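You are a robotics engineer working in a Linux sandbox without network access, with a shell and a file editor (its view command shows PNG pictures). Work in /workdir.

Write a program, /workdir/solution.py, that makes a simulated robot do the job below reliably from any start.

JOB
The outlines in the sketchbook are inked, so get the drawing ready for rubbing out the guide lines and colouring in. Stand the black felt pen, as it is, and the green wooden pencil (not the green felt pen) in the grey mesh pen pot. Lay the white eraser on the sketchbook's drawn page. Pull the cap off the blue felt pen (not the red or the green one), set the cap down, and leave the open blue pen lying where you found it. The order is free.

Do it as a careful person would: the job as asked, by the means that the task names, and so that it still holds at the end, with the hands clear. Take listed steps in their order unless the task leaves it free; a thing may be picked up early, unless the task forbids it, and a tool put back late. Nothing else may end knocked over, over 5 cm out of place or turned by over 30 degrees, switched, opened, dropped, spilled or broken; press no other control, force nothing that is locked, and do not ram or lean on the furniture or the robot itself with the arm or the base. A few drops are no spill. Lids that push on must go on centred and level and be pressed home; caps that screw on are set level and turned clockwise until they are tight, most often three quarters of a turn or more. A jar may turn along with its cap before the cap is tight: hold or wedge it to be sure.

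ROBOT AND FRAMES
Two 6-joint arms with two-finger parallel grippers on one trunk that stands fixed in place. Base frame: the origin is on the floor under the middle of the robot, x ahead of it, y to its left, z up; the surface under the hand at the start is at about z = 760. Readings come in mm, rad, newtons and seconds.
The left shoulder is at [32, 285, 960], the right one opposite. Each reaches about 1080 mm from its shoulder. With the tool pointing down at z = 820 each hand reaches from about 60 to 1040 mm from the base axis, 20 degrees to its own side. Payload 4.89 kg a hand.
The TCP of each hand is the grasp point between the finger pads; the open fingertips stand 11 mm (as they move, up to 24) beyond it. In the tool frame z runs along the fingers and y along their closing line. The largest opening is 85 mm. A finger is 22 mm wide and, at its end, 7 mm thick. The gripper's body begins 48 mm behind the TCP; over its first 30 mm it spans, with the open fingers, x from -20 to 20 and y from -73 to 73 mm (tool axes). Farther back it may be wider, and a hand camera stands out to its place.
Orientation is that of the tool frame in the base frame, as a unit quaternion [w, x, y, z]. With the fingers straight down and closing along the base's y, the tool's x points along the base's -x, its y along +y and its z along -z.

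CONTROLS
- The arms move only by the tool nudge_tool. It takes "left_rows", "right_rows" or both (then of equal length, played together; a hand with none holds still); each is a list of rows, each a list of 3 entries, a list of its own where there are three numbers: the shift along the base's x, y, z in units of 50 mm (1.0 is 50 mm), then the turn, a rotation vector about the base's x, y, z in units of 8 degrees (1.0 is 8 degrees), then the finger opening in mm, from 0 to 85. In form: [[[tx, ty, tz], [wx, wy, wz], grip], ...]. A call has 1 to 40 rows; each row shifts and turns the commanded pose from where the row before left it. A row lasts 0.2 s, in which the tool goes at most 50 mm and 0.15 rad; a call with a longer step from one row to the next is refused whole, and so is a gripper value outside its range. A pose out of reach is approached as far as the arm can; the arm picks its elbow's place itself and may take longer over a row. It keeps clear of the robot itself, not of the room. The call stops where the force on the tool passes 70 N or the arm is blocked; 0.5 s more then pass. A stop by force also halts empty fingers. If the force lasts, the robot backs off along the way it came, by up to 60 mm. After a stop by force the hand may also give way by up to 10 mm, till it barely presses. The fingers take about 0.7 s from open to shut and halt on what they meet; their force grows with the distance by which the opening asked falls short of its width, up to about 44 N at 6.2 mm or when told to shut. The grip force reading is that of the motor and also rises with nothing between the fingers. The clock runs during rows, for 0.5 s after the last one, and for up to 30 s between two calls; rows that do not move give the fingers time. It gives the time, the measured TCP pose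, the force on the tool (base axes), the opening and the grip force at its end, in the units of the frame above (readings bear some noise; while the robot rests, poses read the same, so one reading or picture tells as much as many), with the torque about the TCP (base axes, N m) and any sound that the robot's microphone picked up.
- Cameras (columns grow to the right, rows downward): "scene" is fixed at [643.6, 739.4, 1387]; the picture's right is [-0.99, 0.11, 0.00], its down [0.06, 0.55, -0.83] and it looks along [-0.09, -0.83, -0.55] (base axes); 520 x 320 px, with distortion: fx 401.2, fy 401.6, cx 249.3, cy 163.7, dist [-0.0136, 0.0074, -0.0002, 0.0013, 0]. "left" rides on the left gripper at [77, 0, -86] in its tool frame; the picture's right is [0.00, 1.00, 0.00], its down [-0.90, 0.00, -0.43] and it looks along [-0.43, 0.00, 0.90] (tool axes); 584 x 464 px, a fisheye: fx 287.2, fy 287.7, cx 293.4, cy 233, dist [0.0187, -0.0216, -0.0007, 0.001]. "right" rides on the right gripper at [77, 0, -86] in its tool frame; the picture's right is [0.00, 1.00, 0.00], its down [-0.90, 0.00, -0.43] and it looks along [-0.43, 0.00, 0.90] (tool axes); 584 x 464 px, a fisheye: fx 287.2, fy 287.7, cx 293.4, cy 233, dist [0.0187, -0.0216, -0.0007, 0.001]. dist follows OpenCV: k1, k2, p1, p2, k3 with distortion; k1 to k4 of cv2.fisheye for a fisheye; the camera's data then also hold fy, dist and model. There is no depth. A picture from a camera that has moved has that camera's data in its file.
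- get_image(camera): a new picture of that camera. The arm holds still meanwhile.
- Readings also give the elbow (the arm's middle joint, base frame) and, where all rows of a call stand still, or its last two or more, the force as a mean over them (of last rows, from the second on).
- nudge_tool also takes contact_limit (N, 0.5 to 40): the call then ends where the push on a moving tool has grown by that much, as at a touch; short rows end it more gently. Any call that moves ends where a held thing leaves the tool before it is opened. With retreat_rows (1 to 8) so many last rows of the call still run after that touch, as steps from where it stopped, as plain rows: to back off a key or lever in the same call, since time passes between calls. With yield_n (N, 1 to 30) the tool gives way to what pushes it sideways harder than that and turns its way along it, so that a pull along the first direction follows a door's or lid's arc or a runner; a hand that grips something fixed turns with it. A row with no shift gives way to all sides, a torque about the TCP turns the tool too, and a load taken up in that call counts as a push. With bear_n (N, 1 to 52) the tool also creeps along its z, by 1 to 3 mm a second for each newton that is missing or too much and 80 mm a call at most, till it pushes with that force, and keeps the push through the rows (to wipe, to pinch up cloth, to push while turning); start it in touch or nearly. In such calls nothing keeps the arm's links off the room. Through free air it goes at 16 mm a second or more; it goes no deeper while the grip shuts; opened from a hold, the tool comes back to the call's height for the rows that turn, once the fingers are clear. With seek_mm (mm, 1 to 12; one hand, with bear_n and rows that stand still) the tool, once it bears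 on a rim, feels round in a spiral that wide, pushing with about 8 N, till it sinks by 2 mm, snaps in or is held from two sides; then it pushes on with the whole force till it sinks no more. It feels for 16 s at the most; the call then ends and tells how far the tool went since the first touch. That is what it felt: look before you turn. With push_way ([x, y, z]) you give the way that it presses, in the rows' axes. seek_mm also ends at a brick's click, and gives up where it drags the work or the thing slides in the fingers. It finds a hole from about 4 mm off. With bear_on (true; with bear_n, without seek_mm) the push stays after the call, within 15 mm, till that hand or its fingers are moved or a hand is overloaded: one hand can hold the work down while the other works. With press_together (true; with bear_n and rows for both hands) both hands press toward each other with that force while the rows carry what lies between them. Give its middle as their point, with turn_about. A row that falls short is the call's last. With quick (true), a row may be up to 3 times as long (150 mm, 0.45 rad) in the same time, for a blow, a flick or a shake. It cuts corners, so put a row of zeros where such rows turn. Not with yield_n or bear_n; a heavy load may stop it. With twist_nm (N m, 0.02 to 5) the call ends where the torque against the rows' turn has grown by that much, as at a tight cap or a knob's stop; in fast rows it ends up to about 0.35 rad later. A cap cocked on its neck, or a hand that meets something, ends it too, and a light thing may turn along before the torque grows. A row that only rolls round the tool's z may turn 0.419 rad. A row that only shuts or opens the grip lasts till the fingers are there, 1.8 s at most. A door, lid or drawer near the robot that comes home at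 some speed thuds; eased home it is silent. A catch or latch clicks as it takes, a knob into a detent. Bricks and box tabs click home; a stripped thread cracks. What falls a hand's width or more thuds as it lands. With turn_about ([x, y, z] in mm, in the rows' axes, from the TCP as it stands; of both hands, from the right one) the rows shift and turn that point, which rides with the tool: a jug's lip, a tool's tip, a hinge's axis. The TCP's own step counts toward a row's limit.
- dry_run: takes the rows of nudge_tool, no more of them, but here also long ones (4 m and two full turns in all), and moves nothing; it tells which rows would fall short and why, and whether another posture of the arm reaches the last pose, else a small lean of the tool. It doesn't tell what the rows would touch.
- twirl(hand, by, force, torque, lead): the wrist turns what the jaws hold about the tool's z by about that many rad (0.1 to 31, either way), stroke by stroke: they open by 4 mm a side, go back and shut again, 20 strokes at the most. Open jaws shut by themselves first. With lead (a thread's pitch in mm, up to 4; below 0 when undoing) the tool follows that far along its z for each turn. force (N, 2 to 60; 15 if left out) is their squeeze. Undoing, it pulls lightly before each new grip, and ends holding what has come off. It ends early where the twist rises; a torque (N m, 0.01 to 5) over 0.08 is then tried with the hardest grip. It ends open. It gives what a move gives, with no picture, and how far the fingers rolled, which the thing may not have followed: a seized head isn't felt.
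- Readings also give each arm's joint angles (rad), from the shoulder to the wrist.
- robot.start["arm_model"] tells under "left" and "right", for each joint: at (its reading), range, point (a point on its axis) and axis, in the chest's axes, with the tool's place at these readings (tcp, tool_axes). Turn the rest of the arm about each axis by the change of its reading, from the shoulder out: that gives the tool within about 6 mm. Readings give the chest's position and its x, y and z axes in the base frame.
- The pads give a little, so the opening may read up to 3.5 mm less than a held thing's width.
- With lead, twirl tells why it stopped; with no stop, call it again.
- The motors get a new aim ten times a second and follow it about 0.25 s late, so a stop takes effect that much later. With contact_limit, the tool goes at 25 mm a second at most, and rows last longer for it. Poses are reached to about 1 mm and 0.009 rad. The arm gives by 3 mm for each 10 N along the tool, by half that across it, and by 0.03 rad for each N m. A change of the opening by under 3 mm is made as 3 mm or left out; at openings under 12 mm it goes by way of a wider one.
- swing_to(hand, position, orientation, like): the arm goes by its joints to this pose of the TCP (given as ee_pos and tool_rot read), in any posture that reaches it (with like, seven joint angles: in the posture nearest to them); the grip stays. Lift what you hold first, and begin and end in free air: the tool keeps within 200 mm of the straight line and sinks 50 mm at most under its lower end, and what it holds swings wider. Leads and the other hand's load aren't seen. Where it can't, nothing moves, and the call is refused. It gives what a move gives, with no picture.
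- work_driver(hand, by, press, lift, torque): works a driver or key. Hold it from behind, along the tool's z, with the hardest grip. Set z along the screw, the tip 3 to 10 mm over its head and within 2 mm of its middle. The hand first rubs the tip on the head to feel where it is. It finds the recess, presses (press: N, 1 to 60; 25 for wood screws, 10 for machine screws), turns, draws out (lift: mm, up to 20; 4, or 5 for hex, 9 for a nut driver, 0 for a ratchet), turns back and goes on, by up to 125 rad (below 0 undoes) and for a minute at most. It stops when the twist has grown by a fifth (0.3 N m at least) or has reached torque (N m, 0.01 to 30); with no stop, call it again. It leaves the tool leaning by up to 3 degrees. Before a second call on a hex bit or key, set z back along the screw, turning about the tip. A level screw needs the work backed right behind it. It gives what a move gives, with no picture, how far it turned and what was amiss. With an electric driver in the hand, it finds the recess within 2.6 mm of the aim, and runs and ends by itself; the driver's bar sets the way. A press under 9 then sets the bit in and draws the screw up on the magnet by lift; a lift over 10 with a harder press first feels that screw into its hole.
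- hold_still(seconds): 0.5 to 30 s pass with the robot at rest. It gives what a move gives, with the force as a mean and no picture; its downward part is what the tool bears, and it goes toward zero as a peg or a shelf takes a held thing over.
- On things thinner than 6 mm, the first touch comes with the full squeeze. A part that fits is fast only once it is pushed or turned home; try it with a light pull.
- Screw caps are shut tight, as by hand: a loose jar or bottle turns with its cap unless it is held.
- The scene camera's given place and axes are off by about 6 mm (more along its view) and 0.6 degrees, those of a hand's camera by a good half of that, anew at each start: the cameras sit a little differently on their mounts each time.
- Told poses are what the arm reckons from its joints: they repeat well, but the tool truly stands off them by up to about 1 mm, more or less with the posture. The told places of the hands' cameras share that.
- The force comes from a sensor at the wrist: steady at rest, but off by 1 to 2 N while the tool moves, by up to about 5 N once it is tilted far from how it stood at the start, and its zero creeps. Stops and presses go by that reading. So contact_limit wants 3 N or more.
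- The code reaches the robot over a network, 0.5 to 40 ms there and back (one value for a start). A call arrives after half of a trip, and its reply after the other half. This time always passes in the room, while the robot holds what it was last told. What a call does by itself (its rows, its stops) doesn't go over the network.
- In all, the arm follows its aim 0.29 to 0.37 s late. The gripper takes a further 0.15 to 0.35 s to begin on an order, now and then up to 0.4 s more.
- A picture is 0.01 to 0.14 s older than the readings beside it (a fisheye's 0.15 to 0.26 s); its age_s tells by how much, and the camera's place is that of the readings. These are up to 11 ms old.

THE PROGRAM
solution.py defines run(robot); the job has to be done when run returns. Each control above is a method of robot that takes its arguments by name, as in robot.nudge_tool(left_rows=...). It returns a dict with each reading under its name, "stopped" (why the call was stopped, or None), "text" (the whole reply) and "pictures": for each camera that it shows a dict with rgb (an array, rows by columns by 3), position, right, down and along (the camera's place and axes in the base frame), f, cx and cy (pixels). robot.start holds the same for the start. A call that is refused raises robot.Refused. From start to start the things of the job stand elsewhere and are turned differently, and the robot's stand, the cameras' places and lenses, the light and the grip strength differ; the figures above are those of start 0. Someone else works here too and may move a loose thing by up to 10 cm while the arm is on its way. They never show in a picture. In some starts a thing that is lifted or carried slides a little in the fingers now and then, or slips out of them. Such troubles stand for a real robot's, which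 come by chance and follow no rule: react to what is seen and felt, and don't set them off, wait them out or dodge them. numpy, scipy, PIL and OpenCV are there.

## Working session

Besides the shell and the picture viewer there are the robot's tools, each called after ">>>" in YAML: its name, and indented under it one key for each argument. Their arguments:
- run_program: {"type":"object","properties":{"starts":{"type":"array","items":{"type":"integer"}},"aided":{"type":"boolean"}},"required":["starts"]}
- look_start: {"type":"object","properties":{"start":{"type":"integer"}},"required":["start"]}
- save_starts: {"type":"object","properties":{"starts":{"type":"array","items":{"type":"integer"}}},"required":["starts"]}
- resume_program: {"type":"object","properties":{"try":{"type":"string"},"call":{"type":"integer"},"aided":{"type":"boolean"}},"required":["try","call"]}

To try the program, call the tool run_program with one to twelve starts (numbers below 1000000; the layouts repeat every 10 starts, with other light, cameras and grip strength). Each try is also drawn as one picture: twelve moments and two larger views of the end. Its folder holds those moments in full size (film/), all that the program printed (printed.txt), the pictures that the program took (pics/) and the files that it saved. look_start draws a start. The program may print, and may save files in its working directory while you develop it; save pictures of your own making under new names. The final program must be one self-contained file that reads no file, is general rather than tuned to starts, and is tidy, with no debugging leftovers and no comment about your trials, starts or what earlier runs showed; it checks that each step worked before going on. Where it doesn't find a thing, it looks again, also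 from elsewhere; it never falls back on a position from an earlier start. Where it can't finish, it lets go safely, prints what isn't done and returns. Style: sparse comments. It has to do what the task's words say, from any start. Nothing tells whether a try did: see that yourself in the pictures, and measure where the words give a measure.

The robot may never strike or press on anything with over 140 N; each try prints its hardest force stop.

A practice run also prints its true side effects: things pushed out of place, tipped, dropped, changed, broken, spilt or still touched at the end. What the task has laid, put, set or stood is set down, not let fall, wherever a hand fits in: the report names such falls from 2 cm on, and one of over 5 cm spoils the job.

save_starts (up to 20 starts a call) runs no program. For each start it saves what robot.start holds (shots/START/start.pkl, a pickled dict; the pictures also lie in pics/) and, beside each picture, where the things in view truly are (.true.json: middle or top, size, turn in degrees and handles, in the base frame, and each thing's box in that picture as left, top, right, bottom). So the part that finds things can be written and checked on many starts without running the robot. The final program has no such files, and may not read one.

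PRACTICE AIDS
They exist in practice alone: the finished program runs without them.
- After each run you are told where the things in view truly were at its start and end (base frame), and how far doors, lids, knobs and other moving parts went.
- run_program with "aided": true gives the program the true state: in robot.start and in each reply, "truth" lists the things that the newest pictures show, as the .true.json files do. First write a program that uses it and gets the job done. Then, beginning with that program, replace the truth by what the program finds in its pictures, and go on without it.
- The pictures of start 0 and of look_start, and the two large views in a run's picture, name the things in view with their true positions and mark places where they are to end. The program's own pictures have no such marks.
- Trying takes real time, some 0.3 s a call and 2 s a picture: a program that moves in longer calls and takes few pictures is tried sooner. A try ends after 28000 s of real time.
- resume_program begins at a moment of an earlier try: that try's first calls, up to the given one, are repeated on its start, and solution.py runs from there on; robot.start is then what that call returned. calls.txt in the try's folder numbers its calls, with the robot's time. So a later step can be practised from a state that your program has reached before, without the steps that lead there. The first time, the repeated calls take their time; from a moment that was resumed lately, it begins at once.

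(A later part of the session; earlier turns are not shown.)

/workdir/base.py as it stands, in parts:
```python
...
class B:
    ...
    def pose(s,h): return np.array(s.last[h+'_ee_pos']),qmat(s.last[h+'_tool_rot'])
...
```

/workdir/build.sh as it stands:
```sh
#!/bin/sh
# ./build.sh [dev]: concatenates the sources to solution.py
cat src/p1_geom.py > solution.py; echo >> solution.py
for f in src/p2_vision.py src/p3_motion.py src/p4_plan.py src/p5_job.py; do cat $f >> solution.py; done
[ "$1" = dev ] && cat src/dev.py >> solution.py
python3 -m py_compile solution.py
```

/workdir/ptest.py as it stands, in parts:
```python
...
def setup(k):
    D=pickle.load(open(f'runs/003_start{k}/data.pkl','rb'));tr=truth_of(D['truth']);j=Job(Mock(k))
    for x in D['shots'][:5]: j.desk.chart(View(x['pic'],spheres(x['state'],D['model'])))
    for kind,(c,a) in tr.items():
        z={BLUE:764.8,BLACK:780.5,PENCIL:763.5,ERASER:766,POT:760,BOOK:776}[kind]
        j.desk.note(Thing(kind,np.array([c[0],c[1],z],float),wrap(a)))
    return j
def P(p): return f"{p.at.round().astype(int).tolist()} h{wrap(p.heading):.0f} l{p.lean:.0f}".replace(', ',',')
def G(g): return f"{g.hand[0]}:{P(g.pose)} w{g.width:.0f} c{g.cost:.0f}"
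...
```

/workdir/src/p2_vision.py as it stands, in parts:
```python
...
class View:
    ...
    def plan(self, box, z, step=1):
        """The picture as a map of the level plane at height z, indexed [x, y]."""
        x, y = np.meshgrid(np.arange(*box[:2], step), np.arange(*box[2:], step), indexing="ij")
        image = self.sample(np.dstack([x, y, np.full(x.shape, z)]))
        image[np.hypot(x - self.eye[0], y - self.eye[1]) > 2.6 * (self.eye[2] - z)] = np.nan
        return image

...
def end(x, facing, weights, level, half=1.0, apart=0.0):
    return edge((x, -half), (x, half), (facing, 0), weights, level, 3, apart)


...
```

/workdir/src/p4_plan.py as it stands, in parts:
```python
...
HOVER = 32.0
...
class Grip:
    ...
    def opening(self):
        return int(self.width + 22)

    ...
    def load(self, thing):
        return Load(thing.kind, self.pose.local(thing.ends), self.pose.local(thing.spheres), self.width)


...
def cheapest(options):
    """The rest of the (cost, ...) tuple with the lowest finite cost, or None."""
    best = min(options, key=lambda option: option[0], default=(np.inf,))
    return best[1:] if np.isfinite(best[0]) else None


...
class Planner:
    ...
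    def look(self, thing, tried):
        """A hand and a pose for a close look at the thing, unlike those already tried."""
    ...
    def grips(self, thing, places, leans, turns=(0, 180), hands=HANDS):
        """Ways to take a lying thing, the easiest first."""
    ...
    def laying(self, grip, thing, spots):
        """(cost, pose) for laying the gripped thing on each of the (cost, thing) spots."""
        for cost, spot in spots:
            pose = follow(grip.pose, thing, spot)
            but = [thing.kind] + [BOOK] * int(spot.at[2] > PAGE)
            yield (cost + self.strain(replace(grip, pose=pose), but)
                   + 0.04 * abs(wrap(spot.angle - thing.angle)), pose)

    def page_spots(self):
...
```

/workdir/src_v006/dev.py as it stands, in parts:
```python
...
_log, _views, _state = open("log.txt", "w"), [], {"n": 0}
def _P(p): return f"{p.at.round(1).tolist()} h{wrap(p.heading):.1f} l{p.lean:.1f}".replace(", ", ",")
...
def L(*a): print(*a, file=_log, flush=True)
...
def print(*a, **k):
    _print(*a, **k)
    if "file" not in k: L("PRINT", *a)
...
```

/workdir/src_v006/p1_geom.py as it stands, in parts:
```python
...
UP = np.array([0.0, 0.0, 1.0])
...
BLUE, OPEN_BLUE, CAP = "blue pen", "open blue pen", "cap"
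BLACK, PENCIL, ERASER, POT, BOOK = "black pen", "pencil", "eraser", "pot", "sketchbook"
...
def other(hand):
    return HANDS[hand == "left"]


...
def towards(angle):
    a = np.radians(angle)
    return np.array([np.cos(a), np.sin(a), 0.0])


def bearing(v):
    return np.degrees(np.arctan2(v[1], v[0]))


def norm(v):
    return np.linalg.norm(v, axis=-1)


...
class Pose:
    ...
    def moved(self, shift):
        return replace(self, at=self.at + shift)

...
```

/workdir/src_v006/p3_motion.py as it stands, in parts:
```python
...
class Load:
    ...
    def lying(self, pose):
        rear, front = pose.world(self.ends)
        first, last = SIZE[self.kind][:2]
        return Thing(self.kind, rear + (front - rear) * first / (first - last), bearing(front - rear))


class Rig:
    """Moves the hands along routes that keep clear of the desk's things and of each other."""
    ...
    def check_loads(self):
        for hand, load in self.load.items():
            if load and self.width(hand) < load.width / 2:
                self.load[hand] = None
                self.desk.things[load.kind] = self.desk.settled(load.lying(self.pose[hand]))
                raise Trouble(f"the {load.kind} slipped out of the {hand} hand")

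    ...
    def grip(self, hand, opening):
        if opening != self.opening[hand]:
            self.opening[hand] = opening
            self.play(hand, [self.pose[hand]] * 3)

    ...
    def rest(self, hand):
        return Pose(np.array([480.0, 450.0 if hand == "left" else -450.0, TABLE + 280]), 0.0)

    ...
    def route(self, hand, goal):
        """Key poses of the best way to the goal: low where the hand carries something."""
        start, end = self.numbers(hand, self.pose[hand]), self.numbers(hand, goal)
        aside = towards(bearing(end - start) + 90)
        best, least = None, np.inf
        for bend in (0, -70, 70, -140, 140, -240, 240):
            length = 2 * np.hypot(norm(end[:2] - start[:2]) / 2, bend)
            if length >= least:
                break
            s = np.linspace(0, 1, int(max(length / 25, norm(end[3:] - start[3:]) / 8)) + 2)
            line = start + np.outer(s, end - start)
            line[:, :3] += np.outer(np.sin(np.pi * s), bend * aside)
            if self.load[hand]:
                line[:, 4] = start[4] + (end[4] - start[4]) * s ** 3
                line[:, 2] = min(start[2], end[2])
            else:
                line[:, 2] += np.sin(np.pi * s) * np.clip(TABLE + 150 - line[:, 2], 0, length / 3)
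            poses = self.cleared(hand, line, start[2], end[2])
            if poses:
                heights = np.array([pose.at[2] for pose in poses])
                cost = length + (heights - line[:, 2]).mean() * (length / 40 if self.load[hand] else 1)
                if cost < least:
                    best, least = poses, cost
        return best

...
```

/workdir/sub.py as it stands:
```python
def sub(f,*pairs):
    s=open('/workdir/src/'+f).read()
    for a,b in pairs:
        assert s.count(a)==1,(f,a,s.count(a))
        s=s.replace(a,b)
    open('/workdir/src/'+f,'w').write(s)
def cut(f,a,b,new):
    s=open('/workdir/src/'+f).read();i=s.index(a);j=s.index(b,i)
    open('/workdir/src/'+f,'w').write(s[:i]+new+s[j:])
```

View /workdir/runs/008_start30/film.png

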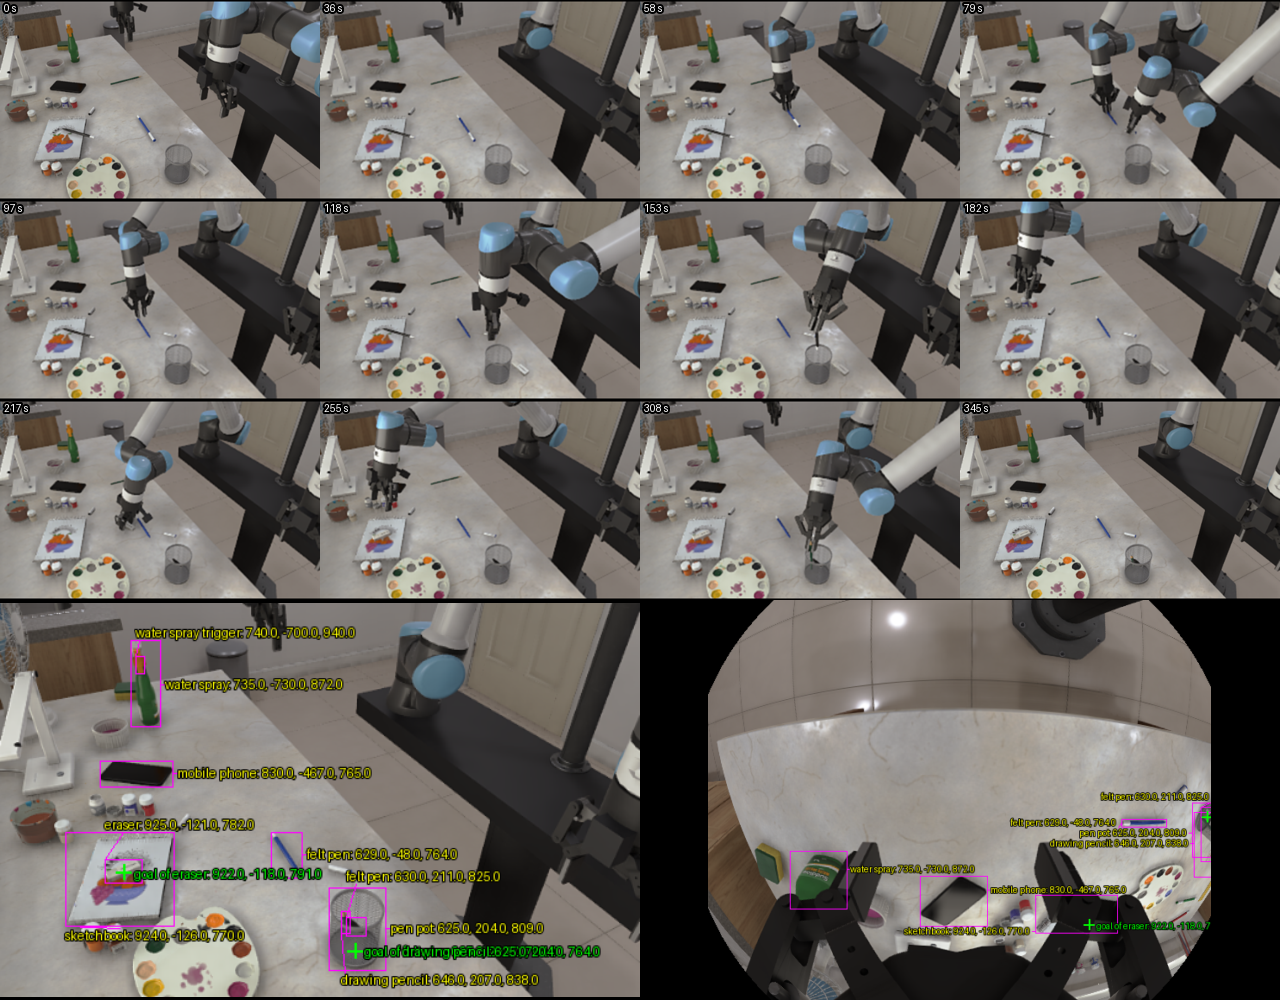

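```bash
cd /workdir; sed -n 134,190p runs/008_start30/log.txt | cut -c1-220; echo ======; grep -n "PRINT" runs/008_start33/log.txt; sed -n 118,175p runs/008_start33/log.txt | cut -c1-200
```

```text
#76 VIEW 16 r take<shift<lay_eraser<wrapped [544.3,237.0,815.6] h102.2 l-14.7
     there eraser 0.70
#77 t190 r play<feel<reach_down<take n15 at[544.7,237.4,784.4] F[0.7,1.1,1.5] w84.7/44.4 stopped in row 15 (right hand): the force on the tool changed by as much as was asked; the commanded pose now  
#78 t191 r play<move<reach_down<take n4 at[543.3,236.9,787.3] F[1.2,0.9,0.8] w84.7/44.4  
#79 t193 r play<grip<close_on<take n3 at[543.3,237.0,787.4] F[0.9,1.2,0.8] w84.7/22.0  
#80 t198 r play<move<travel<go n31 at[724.5,-83.3,826.9] F[0.1,1.7,0.6] w84.7/0.0 stopped in row 21 (right hand): the held thing left the tool; the commanded pose is now the measured one 
     held eraser | sketchbook err(tool) [-3.7  6.2 23.2] tilt 0 exp 90.0
PRINT laying the eraser on the page: the eraser slipped out of the right hand
#81 t202 r play<move<travel<go n18 at[880.3,-136.6,960.4] F[0.5,0.5,-0.6] w84.7/85.0  
#82 VIEW 17 r look<inspect<locate<lay_eraser [880.3,-136.6,960.4] h19.4 l20.1
     sketchbook [ 927.4 -120.2  776. ] a68.5 s0.93 painted page [ 5.4 -2.2]
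     pot [757.8 159.5 760. ] a0.0 s-0.27 felt pen [126.8 -50.5]
#83 t204 r play<move<travel<go n7 at[751.1,-95.3,906.4] F[0.6,-0.2,0.1] w84.7/85.0  
#84 VIEW 18 r look<inspect<locate<lay_eraser [751.1,-95.3,906.4] h24.8 l-0.1
     eraser [684.5 -80.  766. ] a-63.2 s1.00 eraser [ 4.5 -2. ]
     eraser [673.2 -63.6 782. ] a122.5 s0.41 eraser [-6.8 14.4]
#85 t206 r play<move<travel<go n5 at[699.8,-71.4,905.9] F[0.2,0.2,-0.6] w84.7/85.0  
#86 VIEW 19 r look<inspect<locate<lay_eraser [699.8,-71.4,905.9] h28.8 l0.2
     eraser [683.5 -79.3 766. ] a-63.8 s0.99 eraser [ 3.5 -1.3]
     pot [629.  198.5 760. ] a0.0 s0.55 pen pot [ 4.  -5.5]
#87 t209 r play<grip<take<shift n3 at[699.9,-71.5,905.9] F[0.1,0.3,-0.4] w84.7/44.1  
#88 t213 r play<move<travel<go n16 at[683.8,-79.8,814.6] F[1.5,1.0,1.3] w84.7/44.1  
#89 VIEW 20 r take<shift<lay_eraser<wrapped [683.8,-79.8,814.6] h-63.9 l14.9
     there eraser 0.94
#90 t217 r play<feel<reach_down<take n15 at[683.9,-79.4,784.5] F[0.3,0.7,1.8] w84.7/44.1 stopped in row 15 (right hand): the force on the tool changed by as much as was asked; the commanded pose now  
#91 t218 r play<move<reach_down<take n4 at[682.9,-79.3,786.3] F[0.5,0.9,0.1] w84.7/44.1  
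#92 t220 r play<grip<close_on<take n3 at[683.2,-79.2,787.7] F[0.7,1.0,2.8] w84.7/22.0  
#93 t222 r play<move<travel<go n16 at[805.5,-99.6,826.9] F[0.3,0.5,-0.2] w84.7/0.0 stopped in row 9 (right hand): the held thing left the tool; the commanded pose is now the measured one 
     held eraser | sketchbook err(tool) [10.1 -5.2 21.5] tilt 0 exp 90.0
PRINT laying the eraser on the page: the eraser slipped out of the right hand
#94 t225 r play<move<travel<go n11 at[881.2,-136.5,960.4] F[0.7,0.0,-0.6] w84.7/84.7  
#95 VIEW 21 r look<inspect<locate<lay_eraser [881.2,-136.5,960.4] h19.0 l20.0
     sketchbook [ 927.4 -120.2  776. ] a68.5 s0.93 painted page [ 5.4 -2.2]
     pot [738.5 151.2 760. ] a0.0 s-0.47 felt pen [107.5 -58.8]
#96 t228 r play<move<travel<go n7 at[820.1,-92.8,906.0] F[0.4,-0.1,0.0] w84.7/84.7  
#97 VIEW 22 r look<inspect<locate<lay_eraser [820.1,-92.8,906.0] h23.3 l0.2
     eraser [757.2 -92.3 766. ] a-41.2 s1.00 eraser [ 4.2 -1.3]
     eraser [755.2 -93.6 782. ] a-41.2 s0.36 eraser [ 2.2 -2.6]
#98 t230 r play<move<travel<go n5 at[773.0,-85.2,905.8] F[0.5,0.1,0.1] w84.7/84.7  
#99 VIEW 23 r look<inspect<locate<lay_eraser [773.0,-85.2,905.8] h25.1 l-0.2
     eraser [755.9 -92.1 766. ] a-41.2 s0.98 eraser [ 2.9 -1.1]
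     eraser [872.4  17.2 782. ] a-161.5 s0.38 paint jar lid [-94.6 -13.8]
     pot [628.  208.8 760. ] a0.0 s0.27 felt pen [-3.  -1.2]
#100 t232 r play<grip<take<shift n3 at[773.1,-85.3,905.8] F[-0.1,-0.2,0.4] w84.7/44.1  
#101 t235 r play<move<travel<go n13 at[755.5,-91.6,815.1] F[0.6,0.9,1.2] w84.7/44.1  
#102 VIEW 24 r take<shift<lay_eraser<wrapped [755.5,-91.6,815.1] h-41.3 l15.0
     there eraser 0.73
#103 t239 r play<feel<reach_down<take n15 at[755.7,-91.6,784.7] F[0.5,0.5,0.8] w84.7/44.1 stopped in row 14 (right hand): the force on the tool changed by as much as was asked; the commanded pose now  
#104 t240 r play<move<reach_down<take n4 at[755.9,-91.6,786.9] F[1.1,0.3,0.9] w84.7/44.1  
#105 t242 r play<grip<close_on<take n3 at[755.9,-91.6,786.9] F[0.8,0.4,0.9] w84.7/22.0  
#106 t245 r play<move<travel<go n13 at[927.6,-120.7,813.0] F[0.6,0.1,0.5] w84.7/22.0  
     held eraser | eraser err(tool) [ 3.7 -0.3  0.5] tilt 0 exp 90.0
#107 t247 r play<feel<lower<shift n12 at[928.1,-120.6,803.5] F[0.8,-0.3,0.9] w84.7/22.0 stopped in row 8 (right hand): the force on the tool changed by as much as was asked; the commanded pose now l 
     held eraser | sketchbook err(tool) [ 3.9 -5.2 -1.7] tilt 0 exp 90.0
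#108 t249 r play<grip<let_go<shift n3 at[928.0,-120.6,803.5] F[0.7,-0.5,0.0] w84.7/30.8  
#109 t251 r play<move<let_go<shift n8 at[928.0,-120.4,835.1] F[0.5,0.3,-0.2] w84.7/30.8  
#110 t253 r play<move<travel<go n8 at[880.1,-136.2,960.1] F[1.2,-0.5,-0.2] w84.7/85.0  
======
130:PRINT laying the eraser on the page: the right hand finds no way
155:PRINT laying the eraser on the page: the right hand finds no way
156:PRINT laying the eraser on the page: the right hand finds no way
157:PRINT laying the eraser on the page: the right hand finds no way
233:PRINT Done.
     eraser [797.5 -75.  766. ] a-94.2 s1.00 eraser [-1.5 -3. ]
     eraser [793.5 -76.8 782. ] a-94.2 s0.99 eraser [-5.5 -4.8]
     pot [817.  420.2 760. ] a0.0 s-0.02 pen pot [-31.   -2.8]
#66 t161 r play<grip<take<shift n3 at[813.3,-67.1,905.9] F[-0.6,0.2,0.6] w85.2/44.3  
#67 t164 r play<move<travel<go n13 at[798.2,-75.0,815.9] F[-0.4,-0.9,0.7] w85.2/44.3  
#68 VIEW 16 r take<shift<lay_eraser<wrapped [798.2,-75.0,815.9] h85.7 l-25.1
     there eraser 1.00
#69 t168 r play<feel<reach_down<take n15 at[798.3,-75.0,784.6] F[-0.7,-0.5,1.3] w85.2/44.3 stopped in row 15 (right hand): the force on the tool changed by as much as was asked; the commanded pose now
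#70 t169 r play<move<reach_down<take n4 at[797.4,-75.4,786.7] F[-0.7,-0.3,0.5] w85.2/44.3  
#71 t171 r play<grip<close_on<take n3 at[797.3,-75.4,786.8] F[-0.9,0.1,0.7] w85.2/22.0  
#72 t174 l play<move<park<travel n12 at[480.2,449.3,1039.9] F[0.2,0.3,0.0] w85.2/22.0  
     held eraser | eraser err(tool) [-3.1 -0.3 -0.5] tilt 0 exp 90.0
PRINT laying the eraser on the page: the right hand finds no way
#73 t176 r play<grip<let_go<free_hands n3 at[797.3,-75.3,786.8] F[-0.6,-0.1,0.3] w85.2/30.1  
#74 t178 r play<move<let_go<free_hands n8 at[797.5,-75.4,819.3] F[-0.1,-0.3,0.3] w85.2/30.1  
#75 t182 r play<move<travel<go n15 at[925.9,-87.6,960.5] F[-0.7,1.4,0.2] w85.2/85.2  
#76 VIEW 17 r look<inspect<locate<lay_eraser [925.9,-87.6,960.5] h20.8 l20.4
     sketchbook [971.1 -69.7 776. ] a69.0 s0.83 painted page [-0.9 -1.7]
     pot [851.8 415.5 760. ] a0.0 s0.12 felt pen [-12.2 -13.5]
#77 t184 r play<move<travel<go n7 at[812.8,-67.5,905.7] F[-0.5,0.4,0.5] w85.2/85.2  
#78 VIEW 18 r look<inspect<locate<lay_eraser [812.8,-67.5,905.7] h25.5 l0.0
     eraser [795.8 -74.8 766. ] a-94.5 s1.00 eraser [-2.2 -2.8]
     eraser [791.8 -76.8 782. ] a-94.2 s0.99 eraser [-6.2 -4.8]
     pot [830.8 410.2 760. ] a0.0 s-0.02 felt pen [-33.2 -18.8]
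#79 t187 r play<grip<take<shift n3 at[812.9,-67.7,906.0] F[-0.5,-0.1,0.3] w85.2/44.3  
#80 t192 r play<move<travel<go n20 at[796.1,-74.3,815.7] F[-0.1,1.2,0.2] w85.2/44.3  
#81 VIEW 19 r take<shift<lay_eraser<wrapped [796.1,-74.3,815.7] h-94.7 l-25.1
     there eraser 0.98
#82 t195 r play<feel<reach_down<take n15 at[795.8,-74.4,784.6] F[-0.3,0.9,1.4] w85.2/44.3 stopped in row 15 (right hand): the force on the tool changed by as much as was asked; the commanded pose now 
#83 t196 r play<move<reach_down<take n4 at[796.0,-74.2,786.7] F[-0.4,0.7,-0.1] w85.2/44.3  
#84 t198 r play<grip<close_on<take n3 at[796.0,-74.2,786.8] F[-0.3,0.8,0.6] w85.2/22.0  
#85 t202 r play<move<travel<go n13 at[971.3,-68.7,813.6] F[-0.8,1.7,0.0] w85.2/22.0  
     held eraser | eraser err(tool) [ 2.3 -0.4  2.8] tilt 0 exp 90.0
#86 t204 r play<feel<lower<shift n12 at[971.6,-69.6,803.5] F[-0.3,1.7,0.9] w85.2/22.0 stopped in row 8 (right hand): the force on the tool changed by as much as was asked; the commanded pose now l 
     held eraser | sketchbook err(tool) [-2.4  6.3 -1.6] tilt 0 exp 90.0
#87 t205 r play<grip<let_go<shift n3 at[971.6,-69.6,803.5] F[-0.2,1.6,0.1] w85.2/30.1  
#88 t207 r play<move<let_go<shift n8 at[971.4,-69.4,835.2] F[-0.4,0.9,-0.4] w85.2/30.1  
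PRINT laying the eraser on the page: the right hand finds no way
PRINT laying the eraser on the page: the right hand finds no way
PRINT laying the eraser on the page: the right hand finds no way
#89 t210 l play<move<travel<go n12 at[798.1,419.1,944.4] F[-0.1,-0.4,0.0] w85.2/30.1  
#90 VIEW 20 l look<inspect<locate<look_into_pot [798.1,419.1,944.4] h-0.0 l19.8
     pot [846.5 419.2 760. ] a0.0 s0.70 pen pot [-1.5 -3.8]
     standing black pen 0.98 [[22.0, -3.0, 4.0], [24.0, 17.0, 146.0]]
#91 t216 r play<move<travel<go n23 at[617.9,-351.8,903.6] F[0.0,0.3,0.5] w85.2/84.9  
#92 VIEW 21 r look<inspect<locate<stand [617.9,-351.8,903.6] h7.1 l-0.2
     pencil [ 601.5 -352.5  763.5] a-179.8 s0.73 drawing pencil [-3.5 -2.5]
     pot [718. 402. 760.] a0.0 s-1.00 pen pot [-130.  -21.]
#93 t220 r play<grip<take<stand n3 at[618.7,-352.4,903.8] F[-0.1,0.1,0.4] w85.2/29.1  
#94 t222 r play<move<travel<go n8 at[649.6,-352.7,817.7] F[-0.5,-0.9,1.2] w85.2/29.1  
#95 VIEW 22 r take<stand<wrapped<attempt [649.6,-352.7,817.7] h0.1 l-24.8
     there pencil 0.71
#96 t225 r play<feel<reach_down<take n15 at[650.1,-352.3,786.3] F[0.2,-0.8,1.9] w85.2/29.1 stopped in row 15 (right hand): the force on the tool changed by as much as was asked; the commanded pose now
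#97 t227 r play<move<reach_down<take n4 at[648.8,-352.3,787.1] F[0.0,-0.8,0.7] w85.2/29.1  
#98 t229 r play<grip<close_on<take n3 at[648.8,-352.3,787.1] F[-0.1,-0.9,1.0] w85.2/8.1  
#99 t230 l play<grip<hand_over<stand n3 at[798.0,419.0,944.5] F[0.1,-0.1,0.4] w29.1/8.1  
     held pencil | drawing pencil err(tool) [-3.4  0.5 -1. ] tilt 90 exp 90.0
#100 t235 r play<move<travel<hand_over n18 at[620.1,-277.7,821.9] F[0.0,0.4,0.2] w29.1/8.1  
```

```bash
cd /workdir; cat rtest.py; echo -----; cat rand.py; echo -----; cat ptest.py; cat base.py | head -40
```

```text
# re-runs the detectors on logged views: rtest.py RUNPREFIX.. 
from solution import *
import pickle,sys,glob,time
def views(prefixes):
    for r in prefixes:
        for f in sorted(glob.glob(f'runs/{r}*/views.pkl')):
            for i,x in enumerate(pickle.load(open(f,'rb'))):
                x['id']=f.split('/')[1].replace('_start','.')+f'/{i}';x['T']={k:Thing(k,*v) for k,v in x['things'].items()}
                yield x,View(x['pic'],x['mask'])
if __name__=='__main__':
  for x,v in views(sys.argv[1:]):
    p=Pose(*x['pose']);T=x['T'];o=[]
    if x['who'].startswith('take'):
        t=min((t for t in T.values() if t.kind in SIZE),key=lambda t:norm(t.at-p.at));o.append(f'{t.kind} there {still_there(v,t):.2f}; moved along '+' '.join(f'{still_there(v,replace(t,at=t.point(d))):.2f}' for d in (-60,-25,25,60))+f' across {still_there(v,replace(t,at=t.point(0,18))):.2f}')
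    if 'inspect' in x['who'] or 'insert' in x['who'] or 'into' in x['who']:
        if BOOK in T and norm(T[BOOK].at[:2]-p.at[:2])<120: t=detect(v,BOOK,PAGE,T[BOOK].at,170);o.append(f'book {t.at[:2]} {t.angle} {t.score:.2f}')
        if norm(T[POT].at[:2]-p.at[:2])<170 and 'look' in x['who']:
            t=detect(v,POT,TABLE,T[POT].at,130,not x['load']);o.append(f'pot {t.at[:2]} {t.score:.2f}')
            if not x['load']:
                for k in (BLACK,PENCIL): s,e=standing_in(v,t,k);o.append(f'{k[:5]}{"*"*(k in x["standing"])} {s:.2f}')
    if o: print(x['id'],*o)
-----
# random displacement of the eraser / pot: does the planner find a way?
from ptest import *
import copy
rng=np.random.default_rng(int(sys.argv[1]));what=sys.argv[2]
for k in map(int,sys.argv[3:]):
    j0=setup(k);bad=[];n=0;costs=[]
    for it in range(200):
        if n>=(14 if what=='e' else 5): break
        j=copy.deepcopy(j0);T=j.desk.things;kind=ERASER if what=='e' else POT
        old=T.pop(kind);new=replace(old,at=old.at+rng.uniform(50,100)*towards(rng.uniform(0,360)),angle=old.angle+rng.uniform(-15,15))
        if gap(new.spheres,joined([j.desk.flat(),j.desk.tall()]))<8 or j.desk.room(new.spheres).min()<8 or new.at[0]<T[BLUE].at[0]-130: continue
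        j.desk.note(new);n+=1;tag=(new.at[:2]-T[POT].at[:2]*(what=='e')).round().astype(int).tolist()
        try:
            if what=='p':
                r=j.plan.uncapping(T[BLUE])
                if not r: bad.append(('cap',tag))
            p=T[POT].at;a=towards(rng.uniform(0,45))
            for kind in (BLACK,PENCIL):
                if what=='p':
                    r=j.plan.potting(T[kind])
                    if not r:
                        g,q=j.plan.shifting(T[kind],j.plan.table_spots(T[kind],MIDDLE,(0,-T[kind].angle)));j.desk.note(g.load(T[kind]).lying(q));r=j.plan.potting(T[kind])
                    if not r: bad.append((kind,tag))
                del T[kind];j.desk.standing[kind]=np.array([p-22*a+4*UP,p+52*a+126*UP])
                if kind==BLACK:
                    j.plan.look(T[ERASER],[])
                    r=j.plan.shifting(T[ERASER],j.plan.page_spots()) or j.plan.shifting(T[ERASER],j.plan.table_spots(T[ERASER],MIDDLE,(0,-T[ERASER].angle)))
                    if not r: bad.append(('eraser',tag,round(new.angle),round(gap(T[ERASER].spheres,j.desk.tall())),round(gap(T[ERASER].spheres,j.desk.flat(ERASER)))))
                    else:
                        costs.append(round(r[0].cost));h=r[0].hand;j.rig.opening[h]=r[0].opening;j.rig.pose[other(h)]=j.rig.rest(other(h));j.rig.pose[h]=j.rig.rest(h)
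                        if j.rig.route(h,r[0].pose.moved(HOVER*UP)) is None: bad.append(('noway',tag))
                        j.rig.pose[h]=r[0].pose;j.rig.load[h]=r[0].load(T.pop(ERASER))
                        if j.rig.route(h,r[1].moved(14*UP)) is None: bad.append(('nocarry',tag))
                        j.rig.load[h]=None
        except Trouble as t: bad.append((str(t),tag))
    print(k,n,'costs',sorted(costs)[-4:],bad,flush=True)
-----
import pickle,sys,time,numpy as np
from solution import *
from vtest import truth_of,spheres
class Mock:
    def __init__(s,k): s.start=pickle.load(open(f'shots/{k}/start.pkl','rb'))
def setup(k):
    D=pickle.load(open(f'runs/003_start{k}/data.pkl','rb'));tr=truth_of(D['truth']);j=Job(Mock(k))
    for x in D['shots'][:5]: j.desk.chart(View(x['pic'],spheres(x['state'],D['model'])))
    for kind,(c,a) in tr.items():
        z={BLUE:764.8,BLACK:780.5,PENCIL:763.5,ERASER:766,POT:760,BOOK:776}[kind]
        j.desk.note(Thing(kind,np.array([c[0],c[1],z],float),wrap(a)))
    return j
def P(p): return f"{p.at.round().astype(int).tolist()} h{wrap(p.heading):.0f} l{p.lean:.0f}".replace(', ',',')
def G(g): return f"{g.hand[0]}:{P(g.pose)} w{g.width:.0f} c{g.cost:.0f}"
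if __name__=='__main__':
  for k in map(int,sys.argv[1:]):
    j=setup(k);T=j.desk.things;t=time.time()
    def lap():
        global t; d=time.time()-t;t=time.time();return f'[{d:.1f}s]'
    print('==',k,'pot',T[POT].at[:2])
    r=j.plan.uncapping(T[BLUE]);print(' cap',r and (G(r[0]),(r[1].at-T[BLUE].at).round().tolist(),G(r[2])),lap())
    for kind in (BLACK,PENCIL):
        r=j.plan.potting(T[kind])
        if not r:
            g,p=j.plan.shifting(T[kind],j.plan.table_spots(T[kind],MIDDLE,(0,-T[kind].angle)));print('  relay',G(g),P(p));j.desk.note(g.load(T[kind]).lying(p));r=j.plan.potting(T[kind])
        g,m=r;h=m[1] if m else g;load=h.load(m[2] if m else T[kind])
        c,e,f=min(j.plan.insertions(h.hand,load,h.pose.heading),key=lambda x:x[0])
        print(' ',kind,G(g),m and (P(m[0]),G(m[1])),'->',P(f),round(c),lap())
        j.desk.standing[kind]=f.world(load.ends);del T[kind]
        if kind==BLACK:
            r=j.plan.shifting(T[ERASER],j.plan.page_spots());print('  eraser',r and (G(r[0]),P(r[1]),T[BOOK].offset(r[1].at).round()),lap())
import time, pickle, numpy as np, cv2
from scipy.spatial.transform import Rotation as Rot
def unit(v): v=np.asarray(v,float); return v/np.linalg.norm(v)
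def qmat(q): return Rot.from_quat([q[1],q[2],q[3],q[0]]).as_matrix()
def frame(yaw,lean=0.):
    # tool x (camera side) points to -heading; lean>0: fingers point toward heading
    R=np.diag([-1.,1,-1])
    return Rot.from_euler('z',yaw,degrees=True).as_matrix()@Rot.from_euler('y',-lean,degrees=True).as_matrix()@R
class B:
    def __init__(s,robot):
        s.r=robot; s.last=robot.start; s.g={'left':85.,'right':85.}; s.n=0
    def pose(s,h): return np.array(s.last[h+'_ee_pos']),qmat(s.last[h+'_tool_rot'])
    def rows(s,h,p,R,g,n):
        p0,R0=s.pose(h); w=Rot.from_matrix(R@R0.T).as_rotvec()
        return [[list((np.array(p)-p0)/n/50),list(np.degrees(w)/n/8),float(g)]]*n
    def go(s,step=40,rs=.12,**kw):
        T={h:kw.pop(h) for h in('left','right') if h in kw}; n=1
        for h,(p,R,g) in T.items():
            p0,R0=s.pose(h); n=max(n,int(np.ceil(np.linalg.norm(np.array(p)-p0)/step)),int(np.ceil(Rot.from_matrix(R@R0.T).magnitude()/rs)))
        t=time.time()
        s.last=s.r.nudge_tool(**{h+'_rows':s.rows(h,p,R,g,n) for h,(p,R,g) in T.items()},**kw)
        for h,(p,R,g) in T.items():
            p0,R0=s.pose(h)
            print(h,'t',s.last['t'],'rows',n,'pos',p0,'err',(p0-p).round(1),round(Rot.from_matrix(R@R0.T).magnitude(),4),'F',s.last[h+'_wrist_force'],'w',s.last[h+'_grip_width'],s.last[h+'_grasp_force'],s.last['stopped'],list(s.last.get('pictures',{})),round(time.time()-t,1))
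        return s.last
    def shot(s,c,name):
        r=s.r.get_image(camera=c); pickle.dump(r,open(name+'.pkl','wb')); return r
```

```bash
cd /workdir; grep -n "standing\|pencil\|insert" runs/008_start36/log.txt | cut -c1-200 | tail -40; cat vshow.py; ls runs/008_start36 runs/008_start36/film
```

```text
96:#54 VIEW 11 l look<insert<stand<wrapped [634.0,479.7,993.6] h29.7 l37.9
100:#55 t145 l play<feel<insert<stand n35 at[625.2,473.5,884.2] F[0.6,0.8,0.5] w9.2/31.3 stopped in row 34 (left hand): the force on the tool changed by as much as was asked; the commanded pose now l 
102:#56 VIEW 12 l insert<stand<wrapped<attempt [625.2,473.5,884.2] h30.2 l37.7
105:#57 t146 l play<grip<insert<stand n3 at[625.2,473.5,884.1] F[0.3,0.8,-0.3] w22.5/31.3  
106:#58 t148 l play<move<insert<stand n9 at[593.7,454.7,931.2] F[1.2,0.0,-2.3] w22.5/31.3  
110:     standing black pen 0.95 [[-12.0, -5.0, 4.0], [41.0, 35.0, 131.0]]
145:     standing black pen 0.95 [[-10.0, -5.0, 4.0], [40.0, 36.0, 132.0]]
148:     pencil [ 554.5 -350.   763.5] a-180.0 s0.95 drawing pencil [-0.5  0. ]
152:     there pencil 0.90
157:     held pencil | drawing pencil err(tool) [-0.6  0.   0.1] tilt 90 exp 90.0
159:     held pencil | drawing pencil err(tool) [-0.4  0.   1. ] tilt 90 exp 90.0
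161:     held pencil | drawing pencil err(tool) [-1.2  0.5  0.9] tilt 90 exp 90.0
163:     held pencil | drawing pencil err(tool) [-1.2  0.5  0.9] tilt 90 exp 90.0
165:     held pencil | drawing pencil err(tool) [-1.2 -0.5  0.9] tilt 90 exp 90.0
167:     held pencil | drawing pencil err(tool) [-0.3  0.5  1.5] tilt 90 exp 90.0
169:     held pencil | drawing pencil err(tool) [-0.3  0.5  1.5] tilt 90 exp 90.0
171:     held pencil | drawing pencil err(tool) [-0.3  0.5  1.5] tilt 90 exp 90.0
173:     held pencil | drawing pencil err(tool) [-1.5  0.4  1.4] tilt 12 exp 12.0
174:#99 VIEW 22 l look<insert<stand<wrapped [643.1,483.8,1018.4] h60.1 l37.8
175:     held pencil | drawing pencil err(tool) [-1.8 -0.4  2. ] tilt 12 exp 12.0
178:#100 t245 l play<feel<insert<stand n35 at[636.6,474.6,907.1] F[0.2,-0.1,-0.2] w8.0/29.6 stopped in row 35 (left hand): the force on the tool changed by as much as was asked; the commanded pose now
179:     held pencil | drawing pencil err(tool) [-7.9  2.  -2.5] tilt 12 exp 12.0
180:#101 VIEW 23 l insert<stand<wrapped<attempt [636.6,474.6,907.1] h60.1 l37.8
181:     held pencil | drawing pencil err(tool) [-1.9  0.1  1.7] tilt 12 exp 12.0
183:#102 t246 l play<grip<insert<stand n3 at[636.6,474.6,907.1] F[0.2,-0.3,-1.1] w22.5/29.6  
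184:#103 t248 l play<move<insert<stand n9 at[618.5,442.3,954.7] F[0.8,0.9,-1.9] w22.5/29.6  
188:     standing pencil 0.86 [[8.0, -17.0, 4.0], [37.0, 34.0, 164.0]]
189:     standing black pen 0.88 [[-27.0, -27.0, 4.0], [34.0, 31.0, 119.0]]
198:     standing pencil 0.86 [[10.0, -15.0, 4.0], [39.0, 33.0, 165.0]]
199:     standing black pen 0.93 [[-27.0, -27.0, 4.0], [37.0, 37.0, 115.0]]
212:     standing pencil 0.87 [[7.0, -13.0, 4.0], [38.0, 35.0, 164.0]]
213:     standing black pen 0.88 [[-27.0, -27.0, 4.0], [38.0, 33.0, 117.0]]
import pickle,sys,cv2,numpy as np,glob
run=glob.glob(f'runs/{sys.argv[1]}*')[0];V=pickle.load(open(run+'/views.pkl','rb'));cols=int(sys.argv[2]);sc=float(sys.argv[3]);T=[]
for i in map(int,sys.argv[4:]):
    t=cv2.resize(V[i]['pic']['rgb'][:,:,::-1],None,fx=sc,fy=sc,interpolation=cv2.INTER_AREA);cv2.putText(t,str(i),(3,14),0,.5,(0,255,255));T.append(t)
while len(T)%cols:T.append(0*T[0])
cv2.imwrite('tmp/m.png',np.vstack([np.hstack(T[i:i+cols]) for i in range(0,len(T),cols)]))
runs/008_start36:
calls.txt
film
film.png
log.txt
pics
printed.txt
solution.py
truths.pkl
views.pkl

runs/008_start36/film:
00_0s.png
01_36s.png
02_50s.png
03_69s.png
04_86s.png
05_101s.png
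06_122s.png
07_145s.png
08_180s.png
09_213s.png
10_237s.png
11_276s.png
```

```bash
cd /workdir; export PYTHONPATH=$PYTHONPATH:/workdir; python3 vshow.py 008_start36 2 1 22 23 24 25; python3 - <<'E'
import pickle,numpy as np
T=pickle.load(open('runs/008_start36/truths.pkl','rb'))
for n,t in T:
    if n>=98 and t:
        print(n,[(x['name'][:10],np.round(x['centre']).tolist(),x.get('tilt')) for x in t if 'centre' in x and np.hypot(x['centre'][0]-617,x['centre'][1]-471)<60 and x['name']!='pen pot'])
E
```

```text
98 [('felt pen', [632.0, 485.0, 832.0], 23), ('drawing pe', [642.0, 481.0, 959.0], 12)]
100 [('felt pen', [632.0, 485.0, 832.0], 23), ('drawing pe', [635.0, 472.0, 848.0], 12)]
102 [('felt pen', [623.0, 477.0, 825.0], 35), ('drawing pe', [642.0, 482.0, 845.0], 20)]
103 [('felt pen', [623.0, 477.0, 825.0], 35), ('drawing pe', [642.0, 482.0, 845.0], 20)]
104 [('felt pen', [623.0, 477.0, 825.0], 35), ('drawing pe', [642.0, 482.0, 845.0], 20)]
106 [('felt pen', [623.0, 477.0, 825.0], 35), ('drawing pe', [642.0, 482.0, 845.0], 20)]
108 [('felt pen', [623.0, 477.0, 825.0], 35), ('drawing pe', [642.0, 482.0, 845.0], 20)]
110 [('felt pen', [623.0, 477.0, 825.0], 35), ('drawing pe', [642.0, 482.0, 845.0], 20)]
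112 [('felt pen', [623.0, 477.0, 825.0], 35), ('drawing pe', [642.0, 482.0, 845.0], 20)]
114 [('felt pen', [623.0, 477.0, 825.0], 35), ('drawing pe', [642.0, 482.0, 845.0], 20)]
116 [('felt pen', [623.0, 477.0, 825.0], 35), ('drawing pe', [642.0, 482.0, 845.0], 20)]
117 [('felt pen', [623.0, 477.0, 825.0], 35), ('drawing pe', [642.0, 482.0, 845.0], 20)]
```

View /workdir/tmp/m.png

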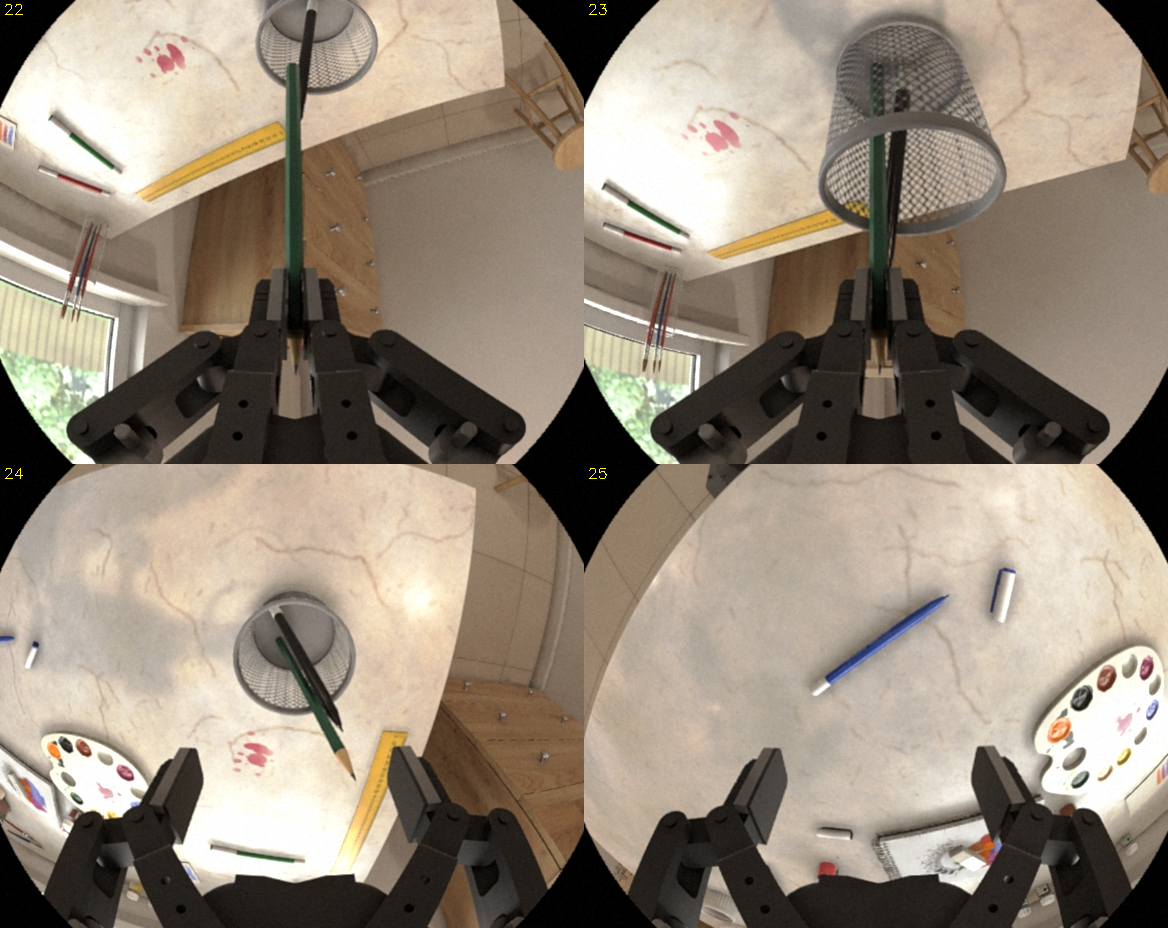

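```bash
cd /workdir; export PYTHONPATH=$PYTHONPATH:/workdir; python3 - <<'E'
from sub import *
sub('src/p3_motion.py',
('''        aside = towards(bearing(end - start) + 90)
        best, least = None, np.inf
        for bend in (0, -70, 70, -140, 140, -240, 240):
            length = 2 * np.hypot(norm(end[:2] - start[:2]) / 2, bend)
''','''        aside = towards(bearing(end - start) + 90)
        inward = towards(bearing(self.arms[hand].base - (start + end)[:3] / 2))
        best, least = None, np.inf
        for bend in [0 * aside] + [size * way for size in (70, 140, 240) for way in (-aside, aside, inward)]:
            length = 2 * np.hypot(norm(end[:2] - start[:2]) / 2, norm(bend))
'''),
("np.outer(np.sin(np.pi * s), bend * aside)","np.outer(np.sin(np.pi * s), bend)"))
E
./build.sh; cat > routes.py <<'E'
# are there routes between the poses that the planner hands out?
from ptest import *
rng=np.random.default_rng(int(sys.argv[1]))
for k in map(int,sys.argv[2:]):
    j=setup(k);T=j.desk.things;rig=j.rig;bad=[];n=0;t0=time.time()
    p=T[POT].at;a=towards(20);j.desk.standing[BLACK]=np.array([p-22*a+4*UP,p+52*a+126*UP]);del T[BLACK]
    e=T[ERASER];spots=j.plan.page_spots()
    gs=j.plan.grips(e,(0,-12,12),(0,15,25,35,-15,-25,-35),(0,180,90,-90))
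    for g in [gs[i] for i in rng.permutation(min(len(gs),25))[:8]]:
        lay=cheapest(j.plan.laying(g,e,spots))
        if not lay: continue
        h=g.hand;n+=1;rig.opening[h]=g.opening;rig.pose[other(h)]=rig.rest(other(h))
        lh,lp=j.plan.look(e,[]);rig.pose[h]=lp if lh==h else rig.rest(h)
        if rig.route(h,g.pose.moved(HOVER*UP)) is None: bad.append(('to',G(g)))
        rig.pose[h]=g.pose;rig.load[h]=g.load(e);del T[ERASER]
        if rig.route(h,lay[0].moved(14*UP)) is None: bad.append(('carry',G(g),P(lay[0])))
        rig.load[h]=None;T[ERASER]=e;rig.pose[h]=lay[0].moved(HOVER*UP);rig.opening[h]=85
        lh,lp=j.plan.look(T[BOOK],[])
        if lh==h and rig.route(h,lp) is None: bad.append(('look',P(lay[0]),P(lp)))
        if rig.route(h,rig.rest(h)) is None: bad.append(('rest',P(lay[0])))
    print(k,n,bad,round(time.time()-t0),flush=True)
E
(python3 routes.py 1 0 1 2 3 4 > tmp/r1.txt 2>&1 &) ; python3 routes.py 1 5 6 7 8 9; sleep 5; cat tmp/r1.txt
```

```text
5 2 [] 1
6 7 [] 2
7 0 [] 0
8 3 [('look', '[972,-68,800] h-131 l-25', '[926,-86,960] h21 l20')] 1
9 5 [('look', '[962,-124,799] h-151 l-15', '[925,-133,960] h18 l20'), ('look', '[972,-118,800] h-131 l-25', '[925,-133,960] h18 l20')] 1
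0 8 [('look', '[922,-118,791] h-101 l-35', '[876,-134,960] h19 l20')] 4
1 4 [] 1
2 4 [('look', '[972,-68,791] h-121 l-35', '[926,-86,960] h21 l20')] 1
3 4 [('look', '[950,-81,799] h-151 l-15', '[926,-86,960] h21 l20'), ('look', '[958,-72,799] h-131 l-15', '[926,-86,960] h21 l20')] 1
4 2 [] 1Traceback (most recent call last):
  File "<stdin>", line 2, in <module>
  File "/workdir/sub.py", line 2, in sub
    s=open('/workdir/src/'+f).read()
      ~~~~^^^^^^^^^^^^^^^^^^^
FileNotFoundError: [Errno 2] No such file or directory: '/workdir/src/src/p3_motion.py'
```

```bash
cd /workdir; export PYTHONPATH=$PYTHONPATH:/workdir; python3 - <<'E'
from sub import *
sub('p3_motion.py',
('''        aside = towards(bearing(end - start) + 90)
        best, least = None, np.inf
        for bend in (0, -70, 70, -140, 140, -240, 240):
            length = 2 * np.hypot(norm(end[:2] - start[:2]) / 2, bend)
''','''        aside = towards(bearing(end - start) + 90)
        inward = towards(bearing(self.arms[hand].base - (start + end)[:3] / 2))
        best, least = None, np.inf
        for bend in [0 * aside] + [size * way for size in (70, 140, 240) for way in (-aside, aside, inward)]:
            length = 2 * np.hypot(norm(end[:2] - start[:2]) / 2, norm(bend))
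'''),
("np.outer(np.sin(np.pi * s), bend * aside)","np.outer(np.sin(np.pi * s), bend)"))
E
./build.sh; sed -i 's/min(len(gs),25))\[:8\]/min(len(gs),60))[:30]/' routes.py
(python3 routes.py 1 0 1 2 3 4 > tmp/r1.txt 2>&1 &) ; python3 routes.py 1 5 6 7 8 9; sleep 15; cat tmp/r1.txt
```

```text
5 13 [] 6
6 26 [] 11
7 9 [] 3
8 13 [] 6
9 20 [] 6
0 12 [] 7
1 20 [] 9
2 13 [] 5
3 16 [] 4
4 17 [] 7
```

```bash
cd /workdir; export PYTHONPATH=$PYTHONPATH:/workdir; cat > src/fault.py <<'E'


# ======== development: drops on purpose, chosen by the layout
_FAULTS = [(BLACK, "hand_over", .3), (BLACK, "hand_over", .8), (BLACK, "insert", .4), (BLACK, "insert", .9), (PENCIL, "hand_over", .5),
           (PENCIL, "insert", .4), (PENCIL, "insert", .85), (CAP, "put_aside", .6), (ERASER, "shift", .72), (BLACK, "hand_over", .12)]
_POTS = [(625, 204), (664, 430), (652, 204), (848, 423), (619, 275), (818, 474), (617, 471), (730, 505), (661, 543), (718, 476)]
_play = Rig.play
def _play2(self, hand, path, **options):
    load = self.load[hand]
    if "fault" not in _state:
        pot = next(x for x in self.robot.start["truth"] if x["name"] == "pen pot" and "centre" in x)["centre"]
        _state["fault"] = _FAULTS[(int(np.argmin(norm(np.array(_POTS) - pot[:2]))) + SHIFT) % 10]; print("fault", _state["fault"])
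    f = _state["fault"]; names = [x.function for x in _inspect.stack(0)]
    if f and load and load.kind == f[0] and f[1] in names and "travel" in names:
        _state["fault"] = None
        _play(self, hand, path[:max(2, int(len(path) * f[2]))])
        L("DROP", f, _P(self.pose[hand]), load.lying(self.pose[hand]).at)
        self.load[hand] = None; self.grip(hand, int(load.width + 12)); self.grip(hand, 0); self.load[hand] = load
        self.check_loads()
    return _play(self, hand, path, **options)
Rig.play = _play2
SHIFT = 0
E
cat > build.sh <<'E'
#!/bin/sh
# ./build.sh [dev|fault]: concatenates the sources to solution.py
cat src/p1_geom.py > solution.py; echo >> solution.py
for f in src/p2_vision.py src/p3_motion.py src/p4_plan.py src/p5_job.py; do cat $f >> solution.py; done
[ -n "$1" ] && cat src/dev.py >> solution.py
[ "$1" = fault ] && cat src/fault.py >> solution.py
python3 -m py_compile solution.py
E
./build.sh fault; python3 - <<'E'
import pickle
V=pickle.load(open('runs/008_start30/truths.pkl','rb'))
print([x for x in V[0][1] if 'pot' in x['name']])
E
```

```text
[{'name': 'pen pot', 'top': [625.0, 204.0, 764.0], 'size': [55.0, 55.0], 'yaw': 10.0}, {'name': 'pen pot', 'centre': [625.0, 204.0, 809.0], 'size': [80.0, 80.0, 98.0], 'yaw': 10.0, 'tilt': 0, 'foot_top_z': [760.0, 858.0]}]
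```

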